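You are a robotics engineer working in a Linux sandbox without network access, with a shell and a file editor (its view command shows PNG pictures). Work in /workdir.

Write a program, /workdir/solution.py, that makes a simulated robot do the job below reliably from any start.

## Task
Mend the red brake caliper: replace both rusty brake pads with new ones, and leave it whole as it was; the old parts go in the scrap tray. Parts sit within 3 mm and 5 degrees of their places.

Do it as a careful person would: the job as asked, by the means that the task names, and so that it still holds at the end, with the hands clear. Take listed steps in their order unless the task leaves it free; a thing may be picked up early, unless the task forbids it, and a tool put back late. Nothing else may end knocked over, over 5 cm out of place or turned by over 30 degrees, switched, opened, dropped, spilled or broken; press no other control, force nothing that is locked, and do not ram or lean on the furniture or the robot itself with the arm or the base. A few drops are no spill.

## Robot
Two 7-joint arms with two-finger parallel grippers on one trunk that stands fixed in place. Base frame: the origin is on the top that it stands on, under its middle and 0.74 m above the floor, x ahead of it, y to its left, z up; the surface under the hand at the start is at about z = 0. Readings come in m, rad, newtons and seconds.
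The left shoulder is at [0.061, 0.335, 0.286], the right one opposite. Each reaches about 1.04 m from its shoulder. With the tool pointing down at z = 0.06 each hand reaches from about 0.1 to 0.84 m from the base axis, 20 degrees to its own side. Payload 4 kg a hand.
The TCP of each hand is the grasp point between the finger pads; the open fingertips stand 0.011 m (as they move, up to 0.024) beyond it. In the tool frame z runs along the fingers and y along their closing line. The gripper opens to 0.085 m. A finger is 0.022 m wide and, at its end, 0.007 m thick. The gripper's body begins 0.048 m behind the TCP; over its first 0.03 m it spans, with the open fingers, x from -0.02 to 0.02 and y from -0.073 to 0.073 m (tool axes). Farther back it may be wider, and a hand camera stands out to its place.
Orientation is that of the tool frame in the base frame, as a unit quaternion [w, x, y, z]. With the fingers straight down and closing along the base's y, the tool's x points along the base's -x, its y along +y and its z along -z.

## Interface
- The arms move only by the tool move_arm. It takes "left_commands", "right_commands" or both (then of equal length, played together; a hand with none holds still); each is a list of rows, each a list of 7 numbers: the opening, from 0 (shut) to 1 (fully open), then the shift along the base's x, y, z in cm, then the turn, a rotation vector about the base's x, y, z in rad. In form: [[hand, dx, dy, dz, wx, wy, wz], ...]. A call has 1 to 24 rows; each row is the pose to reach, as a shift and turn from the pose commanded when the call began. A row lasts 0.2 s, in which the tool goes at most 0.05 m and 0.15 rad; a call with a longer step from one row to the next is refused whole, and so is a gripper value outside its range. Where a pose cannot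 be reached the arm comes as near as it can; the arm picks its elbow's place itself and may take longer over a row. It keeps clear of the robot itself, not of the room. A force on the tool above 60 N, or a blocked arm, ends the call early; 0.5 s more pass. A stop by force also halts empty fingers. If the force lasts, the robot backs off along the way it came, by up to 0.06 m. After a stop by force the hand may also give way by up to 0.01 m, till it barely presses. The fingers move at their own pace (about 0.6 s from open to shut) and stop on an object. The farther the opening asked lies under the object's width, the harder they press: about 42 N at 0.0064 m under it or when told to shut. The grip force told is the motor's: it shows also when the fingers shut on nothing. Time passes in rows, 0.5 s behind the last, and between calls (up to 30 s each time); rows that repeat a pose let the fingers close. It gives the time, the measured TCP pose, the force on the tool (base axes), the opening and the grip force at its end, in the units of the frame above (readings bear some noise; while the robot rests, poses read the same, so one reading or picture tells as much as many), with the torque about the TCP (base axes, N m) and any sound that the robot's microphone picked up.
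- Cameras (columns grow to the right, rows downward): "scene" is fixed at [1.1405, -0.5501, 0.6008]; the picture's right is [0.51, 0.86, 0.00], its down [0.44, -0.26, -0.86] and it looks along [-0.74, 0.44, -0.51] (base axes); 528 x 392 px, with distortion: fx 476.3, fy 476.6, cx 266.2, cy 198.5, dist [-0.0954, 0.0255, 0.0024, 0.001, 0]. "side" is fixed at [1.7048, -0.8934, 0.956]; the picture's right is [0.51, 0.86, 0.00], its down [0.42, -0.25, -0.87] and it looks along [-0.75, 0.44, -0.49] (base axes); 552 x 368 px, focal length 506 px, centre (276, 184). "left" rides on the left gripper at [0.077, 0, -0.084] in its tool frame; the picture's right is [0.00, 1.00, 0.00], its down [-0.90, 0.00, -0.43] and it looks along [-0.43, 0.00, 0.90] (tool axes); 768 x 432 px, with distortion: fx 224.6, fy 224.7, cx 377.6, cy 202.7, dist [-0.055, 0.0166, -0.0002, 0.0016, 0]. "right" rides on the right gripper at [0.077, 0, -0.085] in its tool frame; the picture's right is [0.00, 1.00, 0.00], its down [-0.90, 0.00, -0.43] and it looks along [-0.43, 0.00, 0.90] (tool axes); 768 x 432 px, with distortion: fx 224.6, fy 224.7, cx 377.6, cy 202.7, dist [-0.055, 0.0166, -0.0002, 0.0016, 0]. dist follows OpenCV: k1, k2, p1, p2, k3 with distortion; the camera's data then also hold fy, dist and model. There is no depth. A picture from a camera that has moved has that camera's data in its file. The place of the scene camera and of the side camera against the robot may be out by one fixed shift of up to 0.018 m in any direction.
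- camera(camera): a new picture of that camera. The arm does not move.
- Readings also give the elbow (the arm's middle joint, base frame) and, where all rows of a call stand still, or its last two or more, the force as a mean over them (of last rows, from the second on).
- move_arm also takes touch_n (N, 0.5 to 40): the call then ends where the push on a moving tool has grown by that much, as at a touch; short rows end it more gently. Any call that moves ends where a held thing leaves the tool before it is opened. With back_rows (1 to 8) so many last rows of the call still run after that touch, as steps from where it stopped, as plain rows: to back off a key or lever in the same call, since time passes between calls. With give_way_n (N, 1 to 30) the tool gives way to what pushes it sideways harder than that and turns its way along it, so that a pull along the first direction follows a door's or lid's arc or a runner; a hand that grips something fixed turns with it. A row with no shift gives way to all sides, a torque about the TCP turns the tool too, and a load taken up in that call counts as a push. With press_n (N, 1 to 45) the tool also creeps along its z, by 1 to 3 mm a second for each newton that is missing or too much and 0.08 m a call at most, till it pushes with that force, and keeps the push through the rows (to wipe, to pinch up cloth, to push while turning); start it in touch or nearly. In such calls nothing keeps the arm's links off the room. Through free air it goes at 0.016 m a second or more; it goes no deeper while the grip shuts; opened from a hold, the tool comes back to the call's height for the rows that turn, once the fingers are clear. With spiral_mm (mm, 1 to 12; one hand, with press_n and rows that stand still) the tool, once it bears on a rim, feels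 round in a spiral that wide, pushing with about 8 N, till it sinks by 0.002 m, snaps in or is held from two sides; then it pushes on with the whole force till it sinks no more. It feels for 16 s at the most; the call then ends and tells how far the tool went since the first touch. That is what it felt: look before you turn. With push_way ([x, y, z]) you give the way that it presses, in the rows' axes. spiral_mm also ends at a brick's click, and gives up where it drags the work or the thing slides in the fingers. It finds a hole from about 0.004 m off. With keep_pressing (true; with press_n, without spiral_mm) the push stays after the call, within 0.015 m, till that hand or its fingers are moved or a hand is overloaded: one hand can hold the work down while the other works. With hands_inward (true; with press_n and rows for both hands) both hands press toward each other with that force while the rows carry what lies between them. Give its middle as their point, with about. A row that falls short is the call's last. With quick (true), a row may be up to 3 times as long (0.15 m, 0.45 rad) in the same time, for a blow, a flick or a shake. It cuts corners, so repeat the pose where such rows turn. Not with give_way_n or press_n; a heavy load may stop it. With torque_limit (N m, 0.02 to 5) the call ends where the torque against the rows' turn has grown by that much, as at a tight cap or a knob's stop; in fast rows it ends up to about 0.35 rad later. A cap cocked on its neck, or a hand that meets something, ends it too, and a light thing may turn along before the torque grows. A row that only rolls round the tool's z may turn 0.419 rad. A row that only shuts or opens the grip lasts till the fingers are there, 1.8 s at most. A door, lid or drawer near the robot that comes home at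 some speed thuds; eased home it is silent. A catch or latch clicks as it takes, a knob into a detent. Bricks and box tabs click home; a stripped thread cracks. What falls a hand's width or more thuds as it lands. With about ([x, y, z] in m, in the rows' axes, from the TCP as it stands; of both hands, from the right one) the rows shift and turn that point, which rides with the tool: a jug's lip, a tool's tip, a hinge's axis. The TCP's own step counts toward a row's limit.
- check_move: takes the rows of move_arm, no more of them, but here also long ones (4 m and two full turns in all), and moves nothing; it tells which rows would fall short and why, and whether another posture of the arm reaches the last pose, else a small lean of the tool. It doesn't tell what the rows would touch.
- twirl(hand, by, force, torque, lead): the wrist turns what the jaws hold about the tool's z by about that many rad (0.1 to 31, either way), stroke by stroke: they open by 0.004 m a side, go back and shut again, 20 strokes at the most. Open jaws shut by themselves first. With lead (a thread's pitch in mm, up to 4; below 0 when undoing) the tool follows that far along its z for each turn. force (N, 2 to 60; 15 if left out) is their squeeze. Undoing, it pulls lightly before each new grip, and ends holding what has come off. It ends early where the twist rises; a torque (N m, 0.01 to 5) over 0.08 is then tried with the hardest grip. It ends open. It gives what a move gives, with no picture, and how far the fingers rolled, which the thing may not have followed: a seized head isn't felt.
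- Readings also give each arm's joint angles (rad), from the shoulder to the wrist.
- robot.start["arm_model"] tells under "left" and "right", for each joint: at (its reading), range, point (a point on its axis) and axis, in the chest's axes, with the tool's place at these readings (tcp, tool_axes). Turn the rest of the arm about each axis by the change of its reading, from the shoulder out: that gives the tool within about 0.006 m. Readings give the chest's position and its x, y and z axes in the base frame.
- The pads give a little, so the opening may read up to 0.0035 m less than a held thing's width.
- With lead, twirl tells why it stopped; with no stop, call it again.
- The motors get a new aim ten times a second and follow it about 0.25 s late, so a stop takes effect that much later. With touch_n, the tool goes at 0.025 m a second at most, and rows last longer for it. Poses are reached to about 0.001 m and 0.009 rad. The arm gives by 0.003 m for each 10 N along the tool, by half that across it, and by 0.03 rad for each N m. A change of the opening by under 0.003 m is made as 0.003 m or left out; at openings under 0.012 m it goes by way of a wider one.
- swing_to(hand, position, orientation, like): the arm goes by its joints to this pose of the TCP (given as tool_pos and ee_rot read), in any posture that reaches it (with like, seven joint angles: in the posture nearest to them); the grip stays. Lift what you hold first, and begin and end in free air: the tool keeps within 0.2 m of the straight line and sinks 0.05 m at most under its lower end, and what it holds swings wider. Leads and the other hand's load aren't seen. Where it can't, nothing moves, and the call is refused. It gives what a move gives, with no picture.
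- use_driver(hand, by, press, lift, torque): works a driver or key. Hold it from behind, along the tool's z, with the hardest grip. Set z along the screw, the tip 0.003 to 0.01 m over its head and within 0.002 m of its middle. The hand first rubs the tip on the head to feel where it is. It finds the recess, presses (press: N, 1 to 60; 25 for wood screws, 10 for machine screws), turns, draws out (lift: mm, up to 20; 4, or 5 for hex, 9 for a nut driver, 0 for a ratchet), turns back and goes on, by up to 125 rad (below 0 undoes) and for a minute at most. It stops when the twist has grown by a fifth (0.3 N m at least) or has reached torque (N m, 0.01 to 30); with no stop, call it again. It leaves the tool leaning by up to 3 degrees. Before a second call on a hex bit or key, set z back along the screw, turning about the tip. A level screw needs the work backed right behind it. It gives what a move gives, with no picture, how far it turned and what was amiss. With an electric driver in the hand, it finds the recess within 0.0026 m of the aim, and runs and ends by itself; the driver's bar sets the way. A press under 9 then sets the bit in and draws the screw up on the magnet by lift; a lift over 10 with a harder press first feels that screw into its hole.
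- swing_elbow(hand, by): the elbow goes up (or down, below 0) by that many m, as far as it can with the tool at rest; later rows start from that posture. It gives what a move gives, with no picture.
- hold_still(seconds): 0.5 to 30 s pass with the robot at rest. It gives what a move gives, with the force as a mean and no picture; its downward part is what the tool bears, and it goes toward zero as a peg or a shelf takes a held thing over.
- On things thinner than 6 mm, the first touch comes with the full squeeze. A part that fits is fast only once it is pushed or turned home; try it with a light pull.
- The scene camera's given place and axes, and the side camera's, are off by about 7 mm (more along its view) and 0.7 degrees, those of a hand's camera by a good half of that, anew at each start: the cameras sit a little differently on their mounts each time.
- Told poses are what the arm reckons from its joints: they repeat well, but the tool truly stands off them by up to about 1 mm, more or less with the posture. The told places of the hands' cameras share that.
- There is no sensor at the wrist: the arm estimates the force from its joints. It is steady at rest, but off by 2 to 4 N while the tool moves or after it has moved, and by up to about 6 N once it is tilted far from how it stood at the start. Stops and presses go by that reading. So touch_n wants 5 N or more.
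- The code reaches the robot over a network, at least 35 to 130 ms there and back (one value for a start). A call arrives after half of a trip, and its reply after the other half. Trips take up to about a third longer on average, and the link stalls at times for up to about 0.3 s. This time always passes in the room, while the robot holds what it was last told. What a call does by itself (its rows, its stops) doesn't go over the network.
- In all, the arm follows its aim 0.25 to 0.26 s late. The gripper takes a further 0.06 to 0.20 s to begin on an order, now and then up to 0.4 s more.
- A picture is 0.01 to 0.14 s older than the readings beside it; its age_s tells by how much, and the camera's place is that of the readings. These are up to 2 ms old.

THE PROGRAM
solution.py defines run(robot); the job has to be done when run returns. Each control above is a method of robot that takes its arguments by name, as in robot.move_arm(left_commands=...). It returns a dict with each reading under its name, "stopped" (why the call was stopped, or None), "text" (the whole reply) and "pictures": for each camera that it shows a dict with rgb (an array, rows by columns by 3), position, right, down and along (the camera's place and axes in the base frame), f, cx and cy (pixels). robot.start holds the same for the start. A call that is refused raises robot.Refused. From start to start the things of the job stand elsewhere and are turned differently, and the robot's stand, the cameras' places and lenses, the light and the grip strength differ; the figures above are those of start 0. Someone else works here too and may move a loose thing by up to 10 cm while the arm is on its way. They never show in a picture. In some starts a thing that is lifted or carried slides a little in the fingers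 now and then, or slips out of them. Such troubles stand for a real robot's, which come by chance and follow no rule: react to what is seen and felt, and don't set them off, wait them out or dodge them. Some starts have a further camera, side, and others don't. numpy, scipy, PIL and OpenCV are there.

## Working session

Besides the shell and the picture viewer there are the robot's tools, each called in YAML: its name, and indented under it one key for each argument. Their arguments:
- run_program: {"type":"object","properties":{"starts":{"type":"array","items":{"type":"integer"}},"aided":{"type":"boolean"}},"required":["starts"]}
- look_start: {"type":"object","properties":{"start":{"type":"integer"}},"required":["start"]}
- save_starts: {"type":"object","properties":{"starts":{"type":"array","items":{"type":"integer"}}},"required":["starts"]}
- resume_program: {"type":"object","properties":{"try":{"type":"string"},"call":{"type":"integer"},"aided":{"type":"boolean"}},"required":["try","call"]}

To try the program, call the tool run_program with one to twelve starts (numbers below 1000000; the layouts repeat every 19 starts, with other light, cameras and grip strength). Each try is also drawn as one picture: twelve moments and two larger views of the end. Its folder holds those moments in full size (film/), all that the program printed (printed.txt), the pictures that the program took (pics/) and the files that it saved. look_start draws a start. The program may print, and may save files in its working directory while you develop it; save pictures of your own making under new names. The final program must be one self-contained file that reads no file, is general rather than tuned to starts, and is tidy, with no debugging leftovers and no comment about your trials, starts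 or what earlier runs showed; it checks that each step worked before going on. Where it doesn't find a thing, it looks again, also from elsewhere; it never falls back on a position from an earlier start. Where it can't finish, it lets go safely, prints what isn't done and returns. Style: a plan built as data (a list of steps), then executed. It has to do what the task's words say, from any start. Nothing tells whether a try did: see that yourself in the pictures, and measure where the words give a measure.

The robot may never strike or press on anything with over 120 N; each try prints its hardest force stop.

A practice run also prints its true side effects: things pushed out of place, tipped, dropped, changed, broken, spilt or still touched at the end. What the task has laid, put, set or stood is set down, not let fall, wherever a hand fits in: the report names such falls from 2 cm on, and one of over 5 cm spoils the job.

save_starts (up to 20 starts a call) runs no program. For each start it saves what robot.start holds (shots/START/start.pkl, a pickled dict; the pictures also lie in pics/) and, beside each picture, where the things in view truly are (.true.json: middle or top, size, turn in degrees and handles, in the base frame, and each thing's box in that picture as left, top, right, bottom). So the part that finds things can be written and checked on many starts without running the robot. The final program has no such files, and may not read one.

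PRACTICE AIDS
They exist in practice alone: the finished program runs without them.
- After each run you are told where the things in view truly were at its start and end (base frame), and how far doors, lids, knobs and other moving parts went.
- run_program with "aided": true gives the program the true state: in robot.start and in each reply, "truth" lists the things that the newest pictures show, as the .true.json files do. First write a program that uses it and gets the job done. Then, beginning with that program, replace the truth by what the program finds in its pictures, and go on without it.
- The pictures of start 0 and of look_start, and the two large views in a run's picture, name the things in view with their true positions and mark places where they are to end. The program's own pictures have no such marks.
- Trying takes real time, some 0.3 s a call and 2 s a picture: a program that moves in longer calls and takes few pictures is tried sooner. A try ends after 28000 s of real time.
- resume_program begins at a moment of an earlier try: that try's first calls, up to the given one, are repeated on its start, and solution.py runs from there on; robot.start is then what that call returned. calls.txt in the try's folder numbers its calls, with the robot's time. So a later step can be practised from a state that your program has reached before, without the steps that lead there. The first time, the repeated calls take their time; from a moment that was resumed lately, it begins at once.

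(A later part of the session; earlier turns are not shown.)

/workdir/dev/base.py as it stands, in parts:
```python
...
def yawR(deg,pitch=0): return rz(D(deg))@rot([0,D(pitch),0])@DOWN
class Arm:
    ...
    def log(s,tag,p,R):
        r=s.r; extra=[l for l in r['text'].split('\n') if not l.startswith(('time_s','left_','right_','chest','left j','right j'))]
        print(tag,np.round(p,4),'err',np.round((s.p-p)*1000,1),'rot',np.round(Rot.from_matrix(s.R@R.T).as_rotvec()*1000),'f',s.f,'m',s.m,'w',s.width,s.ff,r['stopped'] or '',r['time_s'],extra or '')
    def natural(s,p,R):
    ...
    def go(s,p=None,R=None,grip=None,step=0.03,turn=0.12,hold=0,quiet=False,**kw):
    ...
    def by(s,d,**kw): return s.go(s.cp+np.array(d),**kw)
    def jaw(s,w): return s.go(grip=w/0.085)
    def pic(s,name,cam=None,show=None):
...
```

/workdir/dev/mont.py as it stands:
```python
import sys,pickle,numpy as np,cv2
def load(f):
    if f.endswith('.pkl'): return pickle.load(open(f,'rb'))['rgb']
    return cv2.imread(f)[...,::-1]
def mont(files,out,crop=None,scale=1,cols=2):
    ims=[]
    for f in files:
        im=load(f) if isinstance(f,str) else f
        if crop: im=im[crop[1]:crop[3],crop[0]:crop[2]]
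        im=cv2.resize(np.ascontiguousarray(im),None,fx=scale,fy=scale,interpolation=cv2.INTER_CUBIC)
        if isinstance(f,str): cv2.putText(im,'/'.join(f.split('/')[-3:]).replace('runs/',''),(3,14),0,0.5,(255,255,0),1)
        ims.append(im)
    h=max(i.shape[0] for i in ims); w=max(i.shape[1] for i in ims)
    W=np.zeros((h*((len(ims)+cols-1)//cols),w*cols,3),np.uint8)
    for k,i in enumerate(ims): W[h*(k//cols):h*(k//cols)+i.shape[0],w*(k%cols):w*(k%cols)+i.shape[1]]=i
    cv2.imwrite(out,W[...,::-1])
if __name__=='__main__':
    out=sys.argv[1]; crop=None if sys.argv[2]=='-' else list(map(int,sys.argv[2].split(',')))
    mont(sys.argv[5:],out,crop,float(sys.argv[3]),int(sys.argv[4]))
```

View /tmp/a.png

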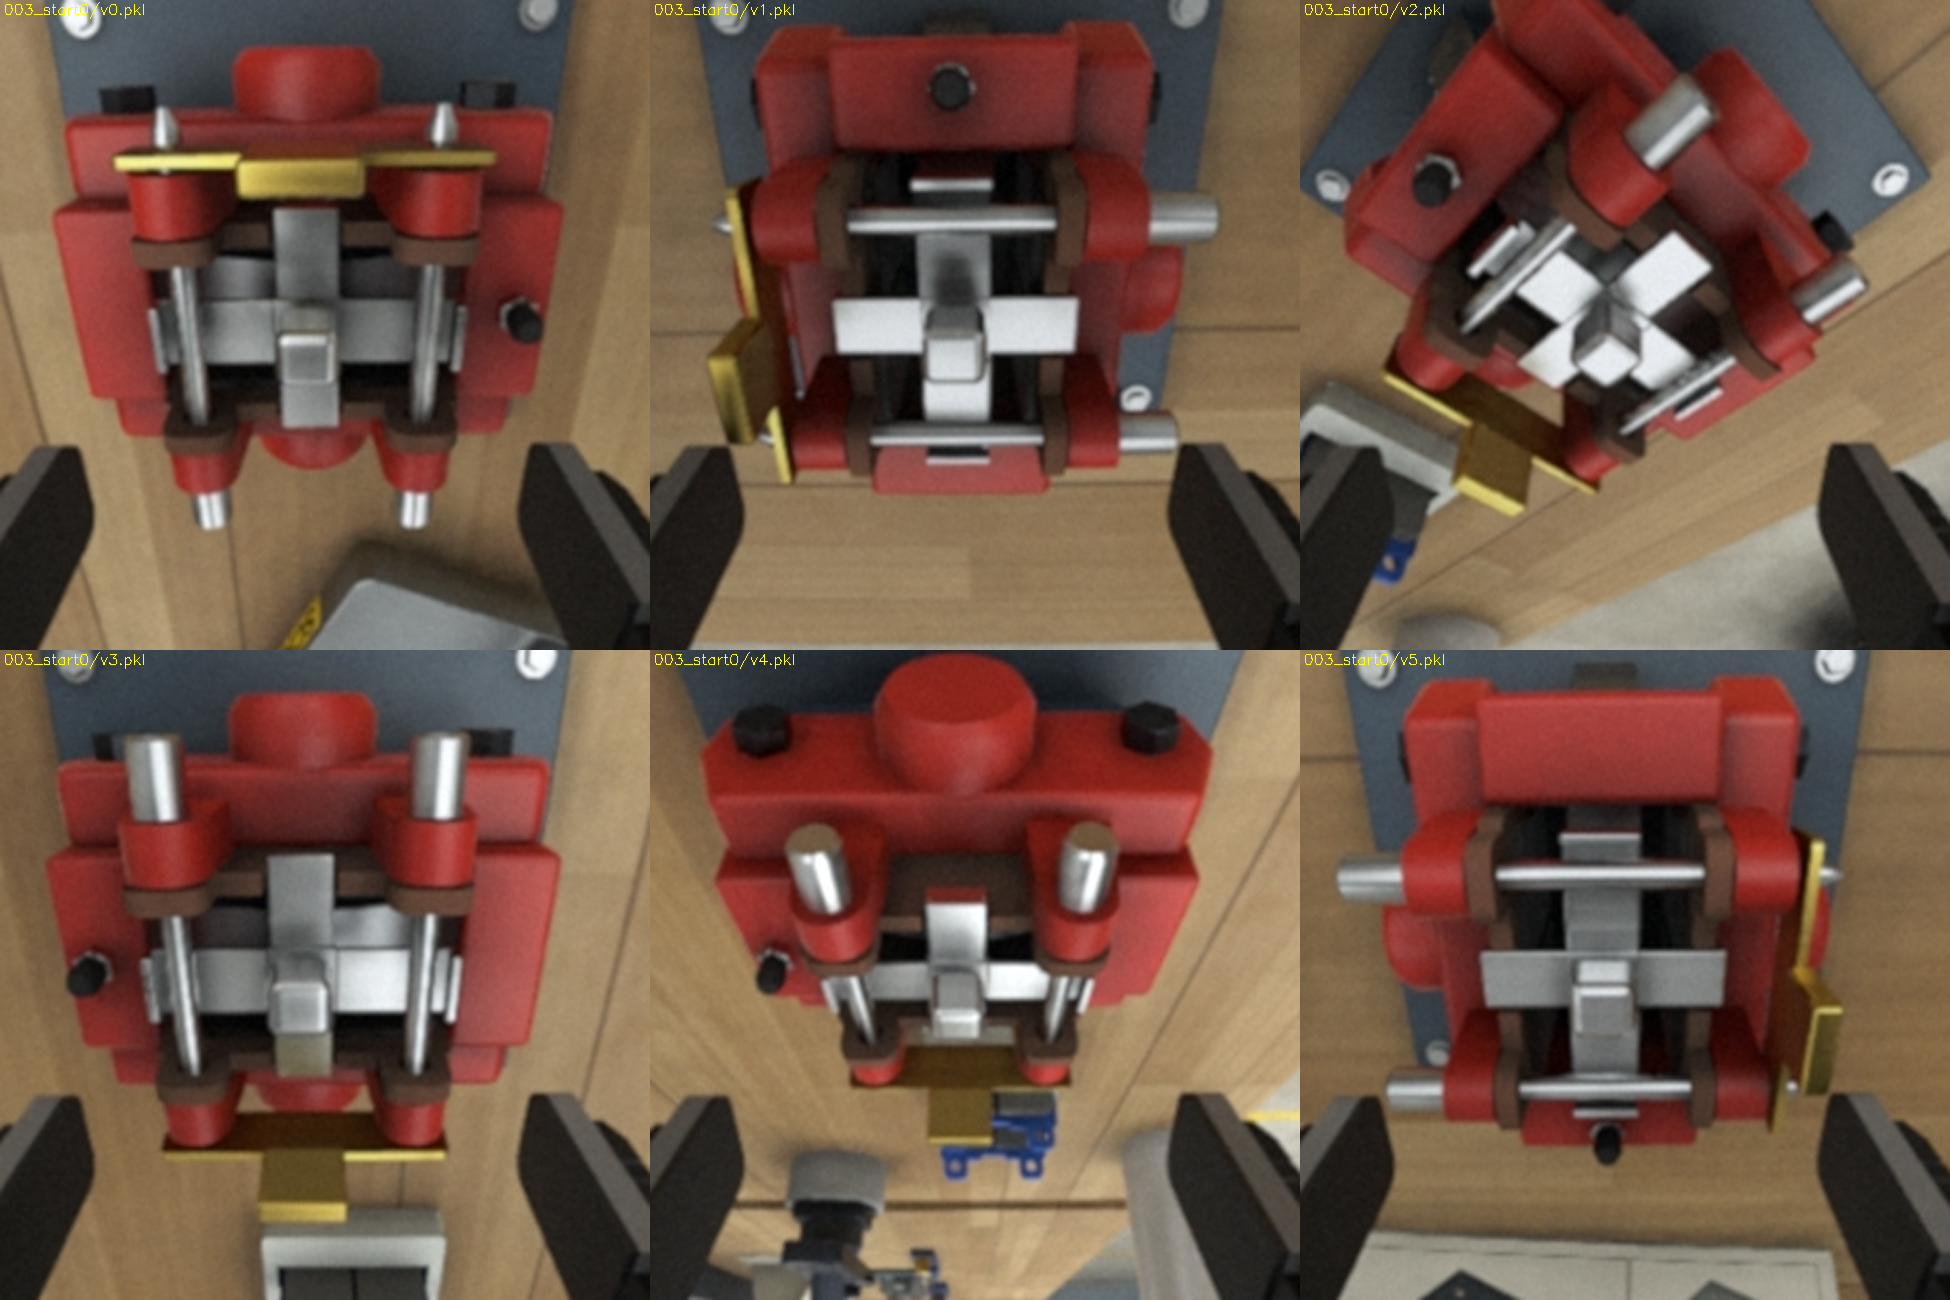

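View /tmp/b.png

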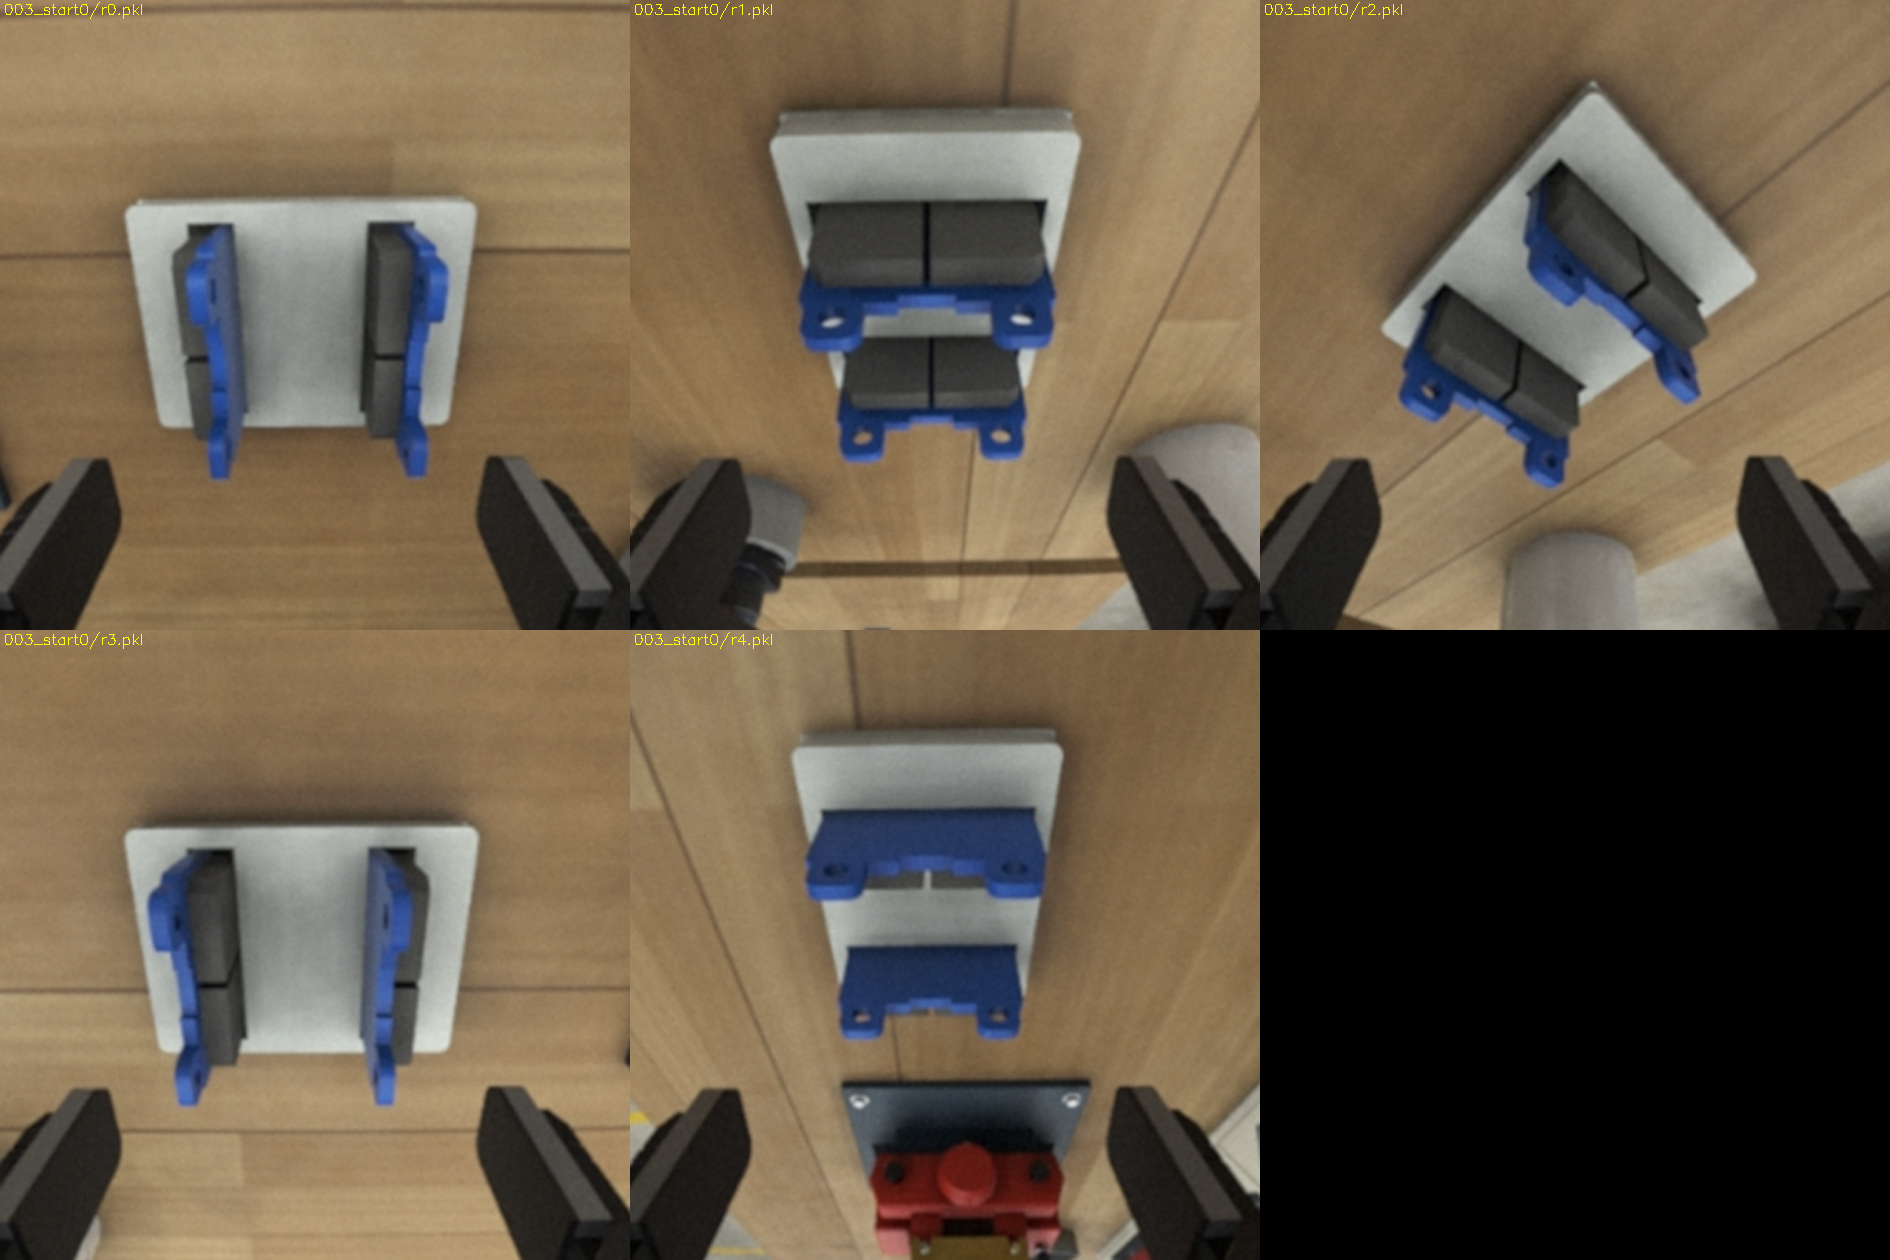

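View /tmp/c.png

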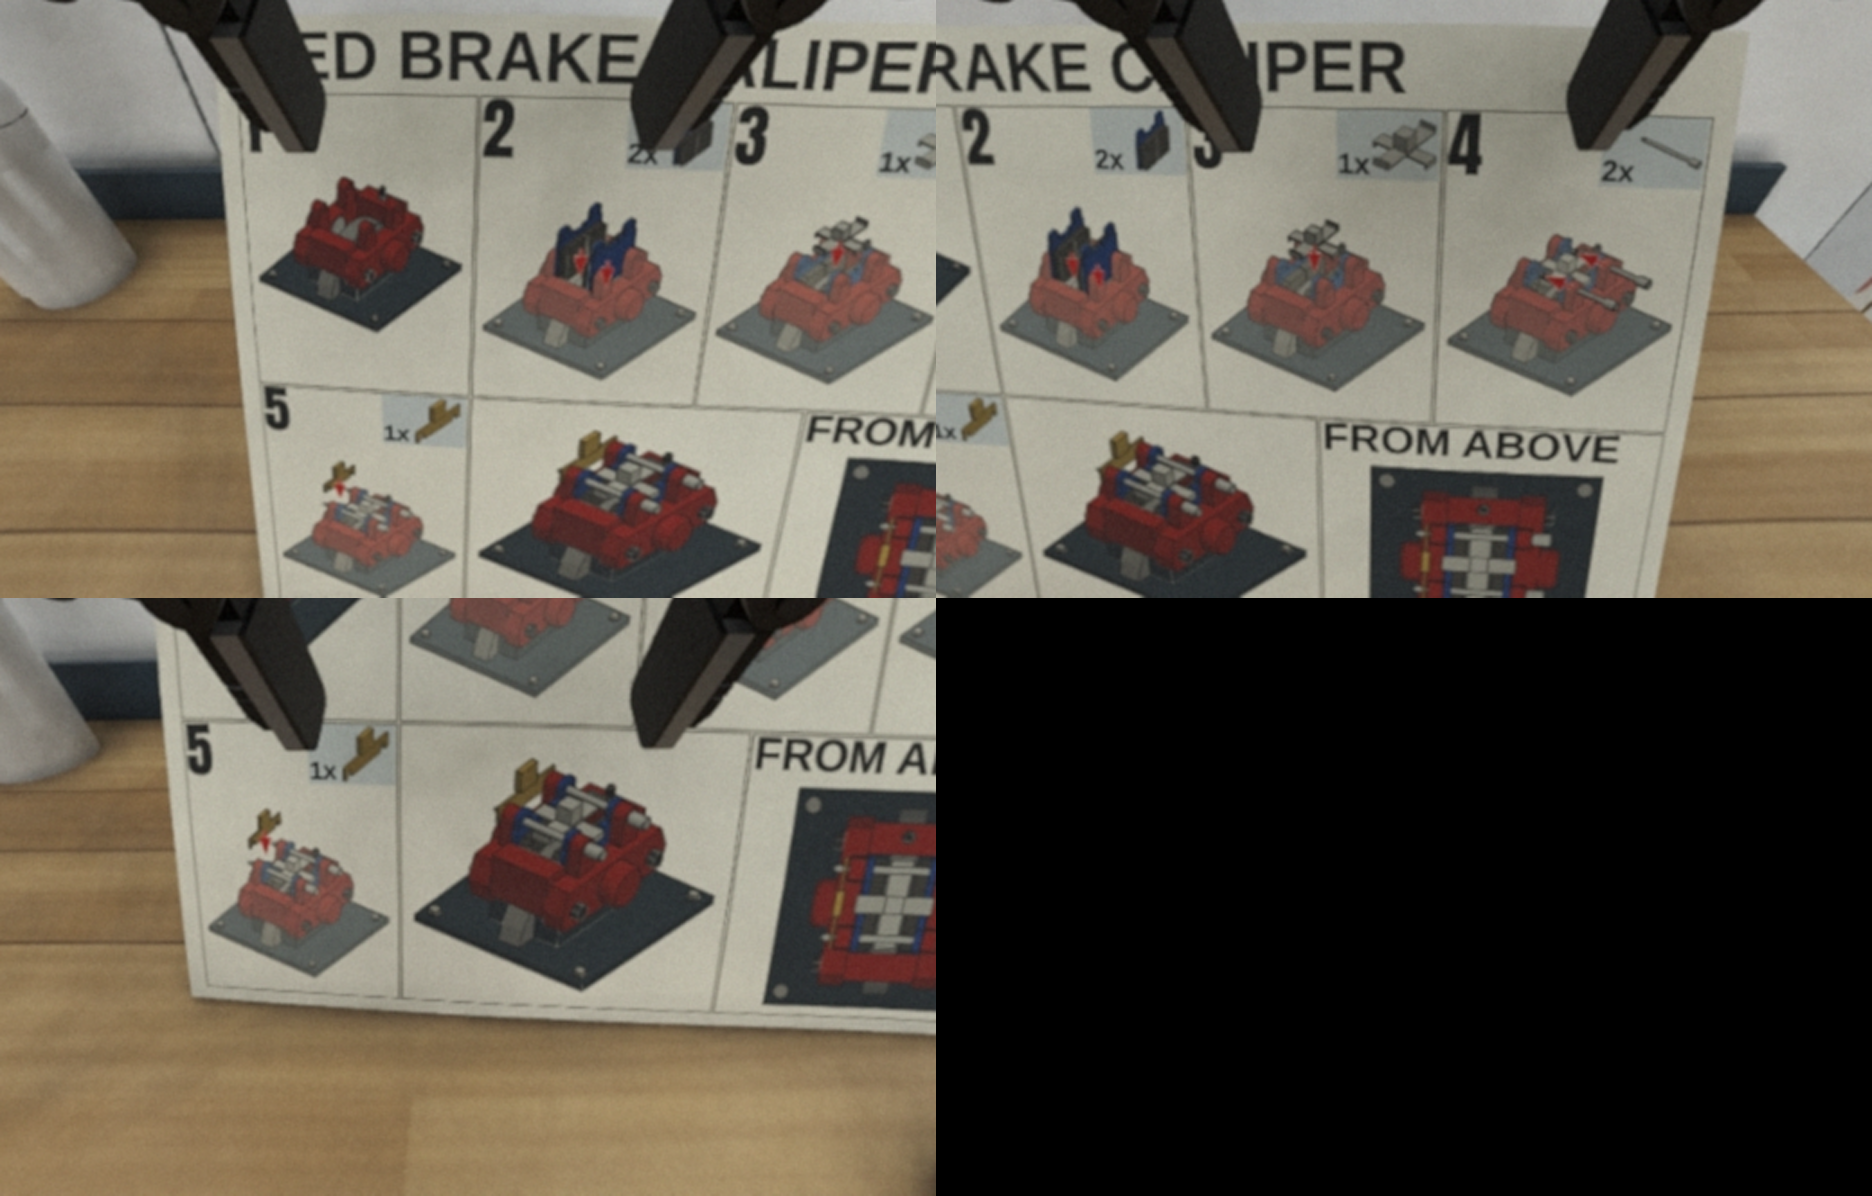

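```bash
cd /workdir; sed -i "s/r\['stopped'\] or '',r\['time_s'\],extra or ''/(r['stopped'] or '')[:110],r['time_s'],[e for e in extra if e!=r['stopped']] or ''/" dev/base.py; cat > dev/e3.py <<'EOF'
def run(robot):
    A=Arm(robot,'right'); L=Arm(robot,'left')
    A.go([0.35,-0.40,0.3],yawR(-20),step=0.045)
    L.go([0.5,0.0,0.33],yawR(30),step=0.045,grip=0.03/0.085)
    L.go([0.429,-0.135,0.2],yawR(90)); print(L.q)
    L.go([0.429,-0.135,0.130]); L.pic('c0'); L.jaw(0); L.pic('c1',show='clip')
    for i in range(6): L.by([0,0,0.002])
    L.by([0,0,0.02]); L.pic('c2',show='clip,pin')
    L.by([0,0,0.06]); L.go([0.40,-0.05,0.33]); L.go([0.30,0.1,0.36]);
    # pin 1
    A.go([0.516,-0.1625,0.2],yawR(0),grip=0.03/0.085); A.pic('p0'); print(A.q)
    A.go([0.520,-0.1625,0.113]); A.pic('p1'); A.jaw(0); A.pic('p2',show='pad pin')
    for i in range(5): A.by([0.002,0,0])
    for i in range(4): A.by([0.02,0,0])
    A.pic('p3',show='pad pin,spring')
    A.by([0.03,0,0]); A.pic('p4',show='pad pin,spring')
    A.go([0.62,-0.26,0.11]); A.go([0.55,-0.27,0.04]); A.by([0,0,-0.03],step=0.002,touch_n=5); A.jaw(0.03); A.by([0,0,0.04]); A.pic('p5',show='pad pin')
    A.go([0.55,-0.27,0.2]); A.pic('p6',show='pad pin')
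    # pin 2, partly
    A.go([0.520,-0.1075,0.2]); A.go([0.520,-0.1075,0.113]); A.jaw(0)
    for i in range(2): A.by([0.002,0,0])
    A.by([0.071,0,0],step=0.01); A.pic('q0',show='pad pin,spring'); A.jaw(0.03); A.by([0,0,0.05]); A.pic('q1',show='pad pin'); robot.hold_still(seconds=20); A.pic('q2',show='pad pin')
    # spring
    A.go([0.47,-0.135,0.2]); A.pic('s0'); A.go([0.47,-0.135,0.118]); A.jaw(0); A.pic('s1',show='spring')
    for i in range(3): A.by([0,0,0.002])
    A.by([0,0,0.05]); A.pic('s2',show='spring'); A.go([0.36,-0.27,0.17]); A.go([0.36,-0.27,0.045]); A.by([0,0,-0.03],step=0.002,touch_n=5); A.jaw(0.03); A.by([0,0,0.04]); A.pic('s3',show='spring,pad pin')
    A.go([0.36,-0.27,0.2]); A.go([0.47,-0.135,0.2]); A.go([0.48,-0.135,0.135],grip=1); A.pic('e0')
    A.go([0.47,-0.135,0.2],yawR(-90)); A.go([0.47,-0.15,0.135]); A.pic('e1',show='pad')
EOF
cat dev/base.py dev/kin.py dev/e3.py > solution.py
```

```text
(no output)
```

run_program:
  starts: [0]
  aided: true

```text
start 0: the program ran to its end; ended at 99 s after 79 calls; force stops 0; side effects: bc clip is still touched; picture: runs/004_start0/film.png
truly, at the start (base frame, m): new brake pad middle [0.198, -0.155, 0.036], turned 0.0 degrees; new brake pad middle [0.262, -0.155, 0.036], turned 0.0 degrees; cross spring middle [0.47, -0.135, 0.095], turned 0.0 degrees; pad pin middle [0.472, -0.162, 0.096], turned -92.0 degrees; pad pin middle [0.472, -0.108, 0.096], turned -92.0 degrees; pin clip middle [0.429, -0.135, 0.106], turned 0.0 degrees; rusty brake pad middle [0.448, -0.135, 0.072], turned 0.0 degrees; rusty brake pad middle [0.492, -0.135, 0.072], turned 180.0 degrees; scrap top [0.729, -0.093, 0.004], turned -26.0 degrees; leaflet middle [0.569, 0.152, 0.133], turned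 -4.0 degrees; scrap tray middle [0.729, -0.093, 0.015], turned -26.0 degrees
truly, at the end (base frame, m): new brake pad middle [0.198, -0.155, 0.036], turned 0.0 degrees; new brake pad middle [0.262, -0.155, 0.036], turned 0.0 degrees; cross spring middle [0.467, -0.13, 0.099], turned -3.0 degrees; pad pin middle [0.502, -0.273, 0.004], turned 86.0 degrees; pad pin middle [0.473, -0.108, 0.096], turned 91.0 degrees; pin clip middle [0.3, 0.1, 0.336], turned 0.0 degrees; rusty brake pad middle [0.448, -0.135, 0.072], turned 0.0 degrees; rusty brake pad middle [0.492, -0.135, 0.072], turned 180.0 degrees; scrap top [0.729, -0.093, 0.004], turned -26.0 degrees; scrap tray middle [0.729, -0.093, 0.015], turned -26.0 degrees; leaflet middle [0.569, 0.152, 0.133], turned -4.0 degrees
m [-0.39 -0.41 -0.04] w 0.0141 41.8  79.3 ['stops so far: 1']
go [ 0.47  -0.135  0.174] err [-5.4  0.9  0.9] rot [-5.  2.  9.] f [-2.2  2.7  0.4] m [-0.42 -0.33 -0.08] w 0.0 34.2 stopped in row 2 (right hand): the held thing left the tool; the commanded pose is now the measured one 80.3 ['stops so far: 1']
   T s2 cross spring [0.467, -0.13, 0.099] -3.0 56 [0.062, 0.136]
go [ 0.36 -0.27  0.17] err [-0.5 -0.3  0.3] rot [ 2.  0. -0.] f [-3.2  2.4  1.8] m [-0.27 -0.41  0.08] w 0.0 33.4  82.2 ['stops so far: 1']
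go [ 0.36  -0.27   0.045] err [0.1 0.1 0.3] rot [0. 6. 2.] f [-1.2  1.   3.3] m [-0.18 -0.27 -0.03] w 0.0 33.4  83.8 ['stops so far: 1']
go [ 0.36  -0.27   0.015] err [ 0.7  0.2 10.8] rot [ 2.  2. -0.] f [-1.6  0.5  2.1] m [-0.03 -0.21 -0.03] w 0.0 33.5 stopped in row 12 (right hand): the force on the tool changed by as much as was asked; the commanded pose now  86.8 ['stops so far: 1']
go [ 0.3607 -0.2698  0.0258] err [0.  0.1 0. ] rot [0. 0. 0.] f [-1.5  0.5  1.4] m [-0.02 -0.15 -0.09] w 0.0301 0.2  88.0 ['stops so far: 1']
go [ 0.3607 -0.2698  0.0658] err [-0.4 -0.9 -0.2] rot [ 0. -2.  0.] f [-2.5  0.3  1.1] m [-0.14 -0.36 -0.05] w 0.0301 0.1  89.0 ['stops so far: 1']
   T s3 cross spring [0.467, -0.13, 0.099] -3.0 56 [0.062, 0.136]
   T s3 pad pin [0.502, -0.273, 0.004] 86.0 88 [-0.004, 0.013]
   T s3 pad pin [0.473, -0.108, 0.096] 91.0 90 [0.091, 0.102]
go [ 0.36 -0.27  0.2 ] err [-0.5 -0.2 -0.1] rot [ 0. -2.  2.] f [-1.9 -0.1  0.9] m [-0.05 -0.27 -0.15] w 0.0301 0.0  90.7 ['stops so far: 1']
go [ 0.47  -0.135  0.2  ] err [-0.1 -0.1 -0.4] rot [-2.  2.  2.] f [-3.5  0.1  2.9] m [-0.07 -0.63 -0.09] w 0.0301 0.0  92.6 ['stops so far: 1']
go [ 0.48  -0.135  0.135] err [-0.2 -0.4 -0.9] rot [-2.  2.  2.] f [-0.1  1.   4.4] m [-0.07 -0.08  0.12] w 0.0851 0.0  93.8 ['stops so far: 1']
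go [ 0.47  -0.135  0.2  ] err [ 0.2 -0.5  0.6] rot [-4. -1. -3.] f [-2.1 -0.5  0.1] m [ 0.02 -0.35 -0.09] w 0.0851 0.0  97.3 ['stops so far: 1']
go [ 0.47  -0.15   0.135] err [-0.9 -0.5 -0.3] rot [-3.  0.  0.] f [-1.8  2.9  2.6] m [-0.4  -0.31  0.08] w 0.0851 0.1  98.5 ['stops so far: 1']
   T e1 new brake pad [0.198, -0.155, 0.036] 0.0 0 [0.004, 0.069]
   T e1 new brake pad [0.262, -0.155, 0.036] 0.0 0 [0.004, 0.069]
   T e1 pad pin [0.502, -0.273, 0.004] 86.0 88 [-0.004, 0.013]
   T e1 pad pin [0.473, -0.108, 0.096] 91.0 90 [0.091, 0.102]
   T e1 rusty brake pad [0.448, -0.135, 0.072] 0.0 0 [0.04, 0.105]
   T e1 rusty brake pad [0.492, -0.135, 0.072] 180.0 0 [0.04, 0.105]
```

```bash
cd /workdir; R=$(ls -d runs/*|tail -1); cut -c1-210 $R/printed.txt | head -95
```

```text
go [ 0.35 -0.4   0.3 ] err [-1.  -0.1  0.3] rot [-1.  4. -1.] f [-2.6  1.6  3.6] m [-0.16 -0.33 -0.08] w 0.0851 0.0  1.6 
go [0.5  0.   0.33] err [ 0.3 -0.2  0.2] rot [ 3. -3.  2.] f [ 0.7 -0.3  0.3] m [0.02 0.19 0.05] w 0.0301 0.1  3.1 
go [ 0.429 -0.135  0.2  ] err [-0.2 -0.1 -0.1] rot [ 3. -3.  3.] f [-0.2 -0.1 -0.2] m [-0.08  0.2   0.05] w 0.0296 0.1  5.5 
[0.843, 0.766, -0.124, 1.068, 0.094, 1.314, 0.611]
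go [ 0.429 -0.135  0.13 ] err [-0.3  0.3 -0.5] rot [ 3. -3. -1.] f [ 0.1 -0.2  0.8] m [-0.08 -0.01 -0.12] w 0.0301 0.1  6.7 
go [ 0.429 -0.135  0.13 ] err [-0.2  0.2 -0.5] rot [-6.  0. -1.] f [ 1.4 -0.8  0.8] m [-0.06  0.07 -0.17] w 0.0061 40.6  8.0 
   T c1 pin clip [0.429, -0.135, 0.106] 0.0 0 [0.089, 0.123]
go [ 0.429 -0.135  0.132] err [-0.2  0.2 -2.5] rot [-6.  0.  0.] f [ 1.6 -1.5 -2.9] m [-0.06  0.02 -0.16] w 0.0061 40.2  8.9 
go [ 0.429 -0.135  0.134] err [-0.2  0.2 -0.2] rot [-4.  1. -1.] f [-0.5  0.8  1.2] m [-0.15 -0.03 -0.11] w 0.0061 40.5  9.7 ['heard: pop']
go [ 0.429 -0.135  0.136] err [-0.3 -0.1  0. ] rot [-4.  1. -1.] f [-0.4  0.7  0.9] m [-0.15  0.02 -0.13] w 0.0061 40.3  10.5 
go [ 0.429 -0.135  0.138] err [ 0.1 -0.2  0. ] rot [-4.  1. -1.] f [0.  0.6 0.4] m [-0.13  0.11 -0.22] w 0.0061 40.1  11.2 
go [ 0.429 -0.135  0.14 ] err [ 0.4 -0.4  0.3] rot [-6.  0. -1.] f [-0.2  0.6 -0.1] m [-0.13  0.05 -0.25] w 0.0061 40.4  12.0 
go [ 0.429 -0.135  0.142] err [ 0.2 -0.1  0.3] rot [-4.  1. -1.] f [ 0.   0.1 -0.4] m [-0.07  0.11 -0.25] w 0.0061 41.0  12.8 
go [ 0.429 -0.135  0.162] err [-0.7  0.8 -0.5] rot [-4.  1. -1.] f [-0.5 -0.5 -0.5] m [-0.05 -0.02 -0.17] w 0.0061 40.7  13.6 
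   T c2 pad pin [0.472, -0.162, 0.096] -92.0 90 [0.09, 0.101]
   T c2 pad pin [0.472, -0.108, 0.096] -92.0 90 [0.09, 0.101]
   T c2 pin clip [0.428, -0.135, 0.138] 0.0 0 [0.121, 0.155]
go [ 0.429 -0.135  0.222] err [-0.5  0.8 -0.1] rot [-4.  1. -1.] f [ 1.1 -0.7 -1. ] m [-0.11  0.29 -0.09] w 0.0061 40.2  14.7 
go [ 0.4  -0.05  0.33] err [ 0.2  0.5 -0.3] rot [-1. -1.  0.] f [ 0.2 -0.3 -0.1] m [-0.07  0.11  0.02] w 0.0061 40.0  16.3 
go [0.3  0.1  0.36] err [-0.2  0.5  0. ] rot [0. 0. 0.] f [-0.4 -0.8  0. ] m [0.04 0.   0.03] w 0.0061 39.9  18.4 
go [ 0.516  -0.1625  0.2   ] err [ 0.4  1.  -0.1] rot [-6.  6.  0.] f [-1.6 -1.3  3.9] m [ 0.03 -0.46 -0.02] w 0.0296 0.1  21.2 
[2.786, -0.871, 1.827, 1.55, 0.85, 1.396, 2.11]
go [ 0.52   -0.1625  0.113 ] err [-0.3  0.6 -0.3] rot [-4.  4. -2.] f [-3.   1.2  3.7] m [-0.2  -0.4  -0.09] w 0.0296 0.0  22.6 
go [ 0.52   -0.1625  0.113 ] err [-0.2  0.6  0. ] rot [-4.  2. -2.] f [-3.   1.8  4.3] m [-0.22 -0.45 -0.11] w 0.0109 41.6  23.9 
   T p2 pad pin [0.472, -0.162, 0.096] -83.0 90 [0.09, 0.101]
   T p2 pad pin [0.472, -0.108, 0.096] -92.0 90 [0.09, 0.101]
go [ 0.522  -0.1625  0.113 ] err [-2.2  0.6  0. ] rot [-4.  4. -0.] f [-7.9  1.7  5. ] m [-0.27 -0.54 -0.16] w 0.0109 42.1  24.8 
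go [ 0.524  -0.1625  0.113 ] err [-4.1  0.6 -0.1] rot [-6.  8.  2.] f [-11.9   1.1   6. ] m [-0.23 -0.42 -0.17] w 0.0109 41.3  25.6 
go [ 0.526  -0.1625  0.113 ] err [-5.7  0.8 -0.3] rot [-6. 16.  4.] f [-15.5   0.7   7.3] m [-0.26 -0.28 -0.17] w 0.0109 41.8  26.4 
go [ 0.528  -0.1625  0.113 ] err [-6.1  1.1 -0.1] rot [-4. 20.  6.] f [-15.4   0.7   7.8] m [-0.27 -0.11 -0.09] w 0.0109 42.1  27.2 
go [ 0.53   -0.1625  0.113 ] err [-5.9  0.9 -0.4] rot [-6. 20.  4.] f [-14.9   0.6   7.6] m [-0.31 -0.06 -0.13] w 0.0109 42.2  27.9 
go [ 0.55   -0.1625  0.113 ] err [-6.6  0.8 -0.3] rot [-4. 22.  6.] f [-15.8   1.3   6.4] m [-0.22 -0.23 -0.04] w 0.0109 41.7  28.7 
go [ 0.57   -0.1625  0.113 ] err [-6.1  1.  -1.1] rot [-6. 22.  6.] f [-14.7   1.7   2.5] m [-0.36 -0.17 -0.08] w 0.0109 42.0  29.5 
go [ 0.59   -0.1625  0.113 ] err [-6.4  0.7 -1.6] rot [-6. 22.  4.] f [-16.1   0.9   3.5] m [-0.23 -0.45 -0.05] w 0.0109 42.1  30.3 
go [ 0.61   -0.1625  0.113 ] err [-6.2  1.1 -1.5] rot [-6. 22.  6.] f [-13.5  -0.3   2.7] m [-0.13 -0.18 -0.18] w 0.0109 42.0  31.1 
   T p3 cross spring [0.47, -0.135, 0.095] 0.0 0 [0.084, 0.107]
   T p3 pad pin [0.556, -0.162, 0.095] -167.0 91 [0.089, 0.102]
   T p3 pad pin [0.472, -0.108, 0.096] -92.0 90 [0.09, 0.101]
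go [ 0.64   -0.1625  0.113 ] err [-0.   0.2 -0.6] rot [-4.  2. -2.] f [-1.5  0.1  4.1] m [-0.06 -0.25  0.01] w 0.0109 41.3  32.3 
   T p4 cross spring [0.47, -0.135, 0.095] 0.0 0 [0.084, 0.107]
   T p4 pad pin [0.592, -0.162, 0.095] -138.0 90 [0.09, 0.101]
   T p4 pad pin [0.472, -0.108, 0.096] -92.0 90 [0.09, 0.101]
go [ 0.62 -0.26  0.11] err [-0.5  0.5  0.1] rot [-2.  2. -0.] f [-4.   3.2  2.9] m [-0.42 -0.54 -0.03] w 0.0109 42.3  33.8 
go [ 0.55 -0.27  0.04] err [ 0.  -0.1 -0.2] rot [-4.  2. -2.] f [-0.3  1.8  0.8] m [-0.18 -0.13 -0.12] w 0.0109 41.6  35.2 
go [ 0.55 -0.27  0.01] err [ 0.1 -0.2 14.5] rot [-4.  2. -2.] f [-2.1  1.1  2.4] m [-0.23 -0.4   0.13] w 0.0109 41.7 stopped in row 10 (right hand): the force on the tool changed by as much as was asked; the co
go [ 0.5501 -0.2702  0.0245] err [-0.1  0.  -0.1] rot [0. 0. 0.] f [-1.9  1.5  1.9] m [-0.28 -0.41  0.1 ] w 0.0301 0.0  38.9 
go [ 0.5501 -0.2702  0.0645] err [-0.1  0.1 -0.4] rot [0. 0. 0.] f [-1.5 -1.8  2.5] m [ 0.36 -0.24 -0.16] w 0.0301 0.0  39.9 
   T p5 pad pin [0.502, -0.273, 0.004] 86.0 88 [-0.004, 0.013]
   T p5 pad pin [0.472, -0.108, 0.096] -92.0 90 [0.09, 0.101]
go [ 0.55 -0.27  0.2 ] err [-0.1  0.3  0.4] rot [ 2. -0. -0.] f [-1.4 -0.1  1.9] m [-0.03 -0.24 -0.17] w 0.0301 0.1  41.6 
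   T p6 pad pin [0.502, -0.273, 0.004] 86.0 88 [-0.004, 0.013]
   T p6 pad pin [0.472, -0.108, 0.096] -92.0 90 [0.09, 0.101]
go [ 0.52   -0.1075  0.2   ] err [-0.2  0.9 -0.3] rot [-2.  2. -0.] f [-2.7  0.   1.5] m [-0.01 -0.43 -0.1 ] w 0.0301 0.0  43.5 
go [ 0.52   -0.1075  0.113 ] err [ 0.   0.5 -0.5] rot [0. 2. 2.] f [-1.4 -0.2  2.9] m [ 0.04 -0.28 -0.02] w 0.0301 0.0  44.7 
go [ 0.52   -0.1075  0.113 ] err [-0.5 -0.1  0.2] rot [0. 2. 2.] f [-1.1 -0.9  1.8] m [-0.1  -0.29  0.12] w 0.0176 41.6  45.9 
go [ 0.522  -0.1075  0.113 ] err [-2.4 -0.1  0.1] rot [-2.  4.  2.] f [-6.6 -2.9  2.9] m [-0.18 -0.17  0.05] w 0.0176 42.0  46.6 
go [ 0.524  -0.1075  0.113 ] err [-4.3 -0.1  0.1] rot [-2. 10.  2.] f [-10.8  -3.9   4. ] m [ 0.11 -0.06 -0.2 ] w 0.0176 41.5  47.4 
go [ 0.595  -0.1075  0.113 ] err [-66.2  -0.2  -3.3] rot [-10. 206.  -0.] f [ 6.6 -0.4  0.4] m [ 0.07 -0.41 -0.13] w 0.0109 41.8 stopped in row 8 (right hand): the arm was blocked (hand on something outside); t
   T q0 cross spring [0.47, -0.135, 0.095] 0.0 0 [0.084, 0.107]
   T q0 pad pin [0.502, -0.273, 0.004] 86.0 88 [-0.004, 0.013]
   T q0 pad pin [0.473, -0.108, 0.096] 87.0 90 [0.09, 0.102]
go [ 0.5288 -0.1077  0.1097] err [0.  0.  0.1] rot [-2. -2.  0.] f [-3.  -0.7  0.3] m [ 0.05 -0.34 -0.09] w 0.0301 0.1  51.6 ['stops so far: 1']
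go [ 0.5288 -0.1077  0.1597] err [-4.5  0.4  0.9] rot [-1.  6.  8.] f [-0.3  0.4  2.1] m [-0.06 -0.17 -0.14] w 0.0301 0.0  52.7 ['stops so far: 1']
   T q1 pad pin [0.502, -0.273, 0.004] 86.0 88 [-0.004, 0.013]
   T q1 pad pin [0.473, -0.108, 0.096] 86.0 90 [0.09, 0.102]
   T q2 pad pin [0.502, -0.273, 0.004] 86.0 88 [-0.004, 0.013]
   T q2 pad pin [0.473, -0.108, 0.096] 86.0 90 [0.09, 0.102]
go [ 0.47  -0.135  0.2  ] err [-4.9 -0.2  1. ] rot [-1.  4.  8.] f [-0.9  1.2  2.4] m [-0.1  -0.21 -0.09] w 0.0301 0.1  74.6 ['stops so far: 1']
go [ 0.47  -0.135  0.118] err [-4.4  2.8  5.5] rot [ 3. 10. 10.] f [-2.7  0.1 13.4] m [ 0.23 -0.29 -0.04] w 0.0307 1.6  75.9 ['stops so far: 1']
go [ 0.47  -0.135  0.118] err [-4.7  0.8  0.3] rot [-7.  6. 11.] f [-3.   1.3  3.6] m [-0.28 -0.4  -0.04] w 0.0141 42.0  76.9 ['stops so far: 1']
   T s1 cross spring [0.47, -0.135, 0.096] 1.0 1 [0.083, 0.108]
go [ 0.47  -0.135  0.12 ] err [-4.9  0.9 -0.4] rot [-7.  6. 11.] f [-3.6  1.6  0.3] m [-0.26 -0.38 -0.01] w 0.0141 41.4  77.8 ['stops so far: 1']
go [ 0.47  -0.135  0.122] err [-4.9  1.  -2.2] rot [-11.   8.   9.] f [-2.   3.6 -5.4] m [-0.45 -0.39 -0.01] w 0.0141 42.0  78.5 ['stops so far: 1']
go [ 0.47  -0.135  0.124] err [-5.4  0.7 -3.9] rot [-11.   8.   7.] f [-1.8  3.1 -8.3] m [-0.39 -0.41 -0.04] w 0.0141 41.8  79.3 ['stops so far: 1']
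go [ 0.47  -0.135  0.174] err [-5.4  0.9  0.9] rot [-5.  2.  9.] f [-2.2  2.7  0.4] m [-0.42 -0.33 -0.08] w 0.0 34.2 stopped in row 2 (right hand): the held thing left the tool; the commanded pose is now the me
   T s2 cross spring [0.467, -0.13, 0.099] -3.0 56 [0.062, 0.136]
go [ 0.36 -0.27  0.17] err [-0.5 -0.3  0.3] rot [ 2.  0. -0.] f [-3.2  2.4  1.8] m [-0.27 -0.41  0.08] w 0.0 33.4  82.2 ['stops so far: 1']
go [ 0.36  -0.27   0.045] err [0.1 0.1 0.3] rot [0. 6. 2.] f [-1.2  1.   3.3] m [-0.18 -0.27 -0.03] w 0.0 33.4  83.8 ['stops so far: 1']
go [ 0.36  -0.27   0.015] err [ 0.7  0.2 10.8] rot [ 2.  2. -0.] f [-1.6  0.5  2.1] m [-0.03 -0.21 -0.03] w 0.0 33.5 stopped in row 12 (right hand): the force on the tool changed by as much as was asked; the co
go [ 0.3607 -0.2698  0.0258] err [0.  0.1 0. ] rot [0. 0. 0.] f [-1.5  0.5  1.4] m [-0.02 -0.15 -0.09] w 0.0301 0.2  88.0 ['stops so far: 1']
go [ 0.3607 -0.2698  0.0658] err [-0.4 -0.9 -0.2] rot [ 0. -2.  0.] f [-2.5  0.3  1.1] m [-0.14 -0.36 -0.05] w 0.0301 0.1  89.0 ['stops so far: 1']
   T s3 cross spring [0.467, -0.13, 0.099] -3.0 56 [0.062, 0.136]
   T s3 pad pin [0.502, -0.273, 0.004] 86.0 88 [-0.004, 0.013]
   T s3 pad pin [0.473, -0.108, 0.096] 91.0 90 [0.091, 0.102]
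go [ 0.36 -0.27  0.2 ] err [-0.5 -0.2 -0.1] rot [ 0. -2.  2.] f [-1.9 -0.1  0.9] m [-0.05 -0.27 -0.15] w 0.0301 0.0  90.7 ['stops so far: 1']
go [ 0.47  -0.135  0.2  ] err [-0.1 -0.1 -0.4] rot [-2.  2.  2.] f [-3.5  0.1  2.9] m [-0.07 -0.63 -0.09] w 0.0301 0.0  92.6 ['stops so far: 1']
go [ 0.48  -0.135  0.135] err [-0.2 -0.4 -0.9] rot [-2.  2.  2.] f [-0.1  1.   4.4] m [-0.07 -0.08  0.12] w 0.0851 0.0  93.8 ['stops so far: 1']
go [ 0.47  -0.135  0.2  ] err [ 0.2 -0.5  0.6] rot [-4. -1. -3.] f [-2.1 -0.5  0.1] m [ 0.02 -0.35 -0.09] w 0.0851 0.0  97.3 ['stops so far: 1']
go [ 0.47  -0.15   0.135] err [-0.9 -0.5 -0.3] rot [-3.  0.  0.] f [-1.8  2.9  2.6] m [-0.4  -0.31  0.08] w 0.0851 0.1  98.5 ['stops so far: 1']
   T e1 new brake pad [0.198, -0.155, 0.036] 0.0 0 [0.004, 0.069]
   T e1 new brake pad [0.262, -0.155, 0.036] 0.0 0 [0.004, 0.069]
   T e1 pad pin [0.502, -0.273, 0.004] 86.0 88 [-0.004, 0.013]
   T e1 pad pin [0.473, -0.108, 0.096] 91.0 90 [0.091, 0.102]
   T e1 rusty brake pad [0.448, -0.135, 0.072] 0.0 0 [0.04, 0.105]
   T e1 rusty brake pad [0.492, -0.135, 0.072] 180.0 0 [0.04, 0.105]
```

```bash
cd /workdir; R=runs/004_start0; python3 dev/mont.py /tmp/a.png 230,0,530,330 2.0 3 $R/{c0,c2,p1,p3,p4,p5}.pkl
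```

```text
(no output)
```

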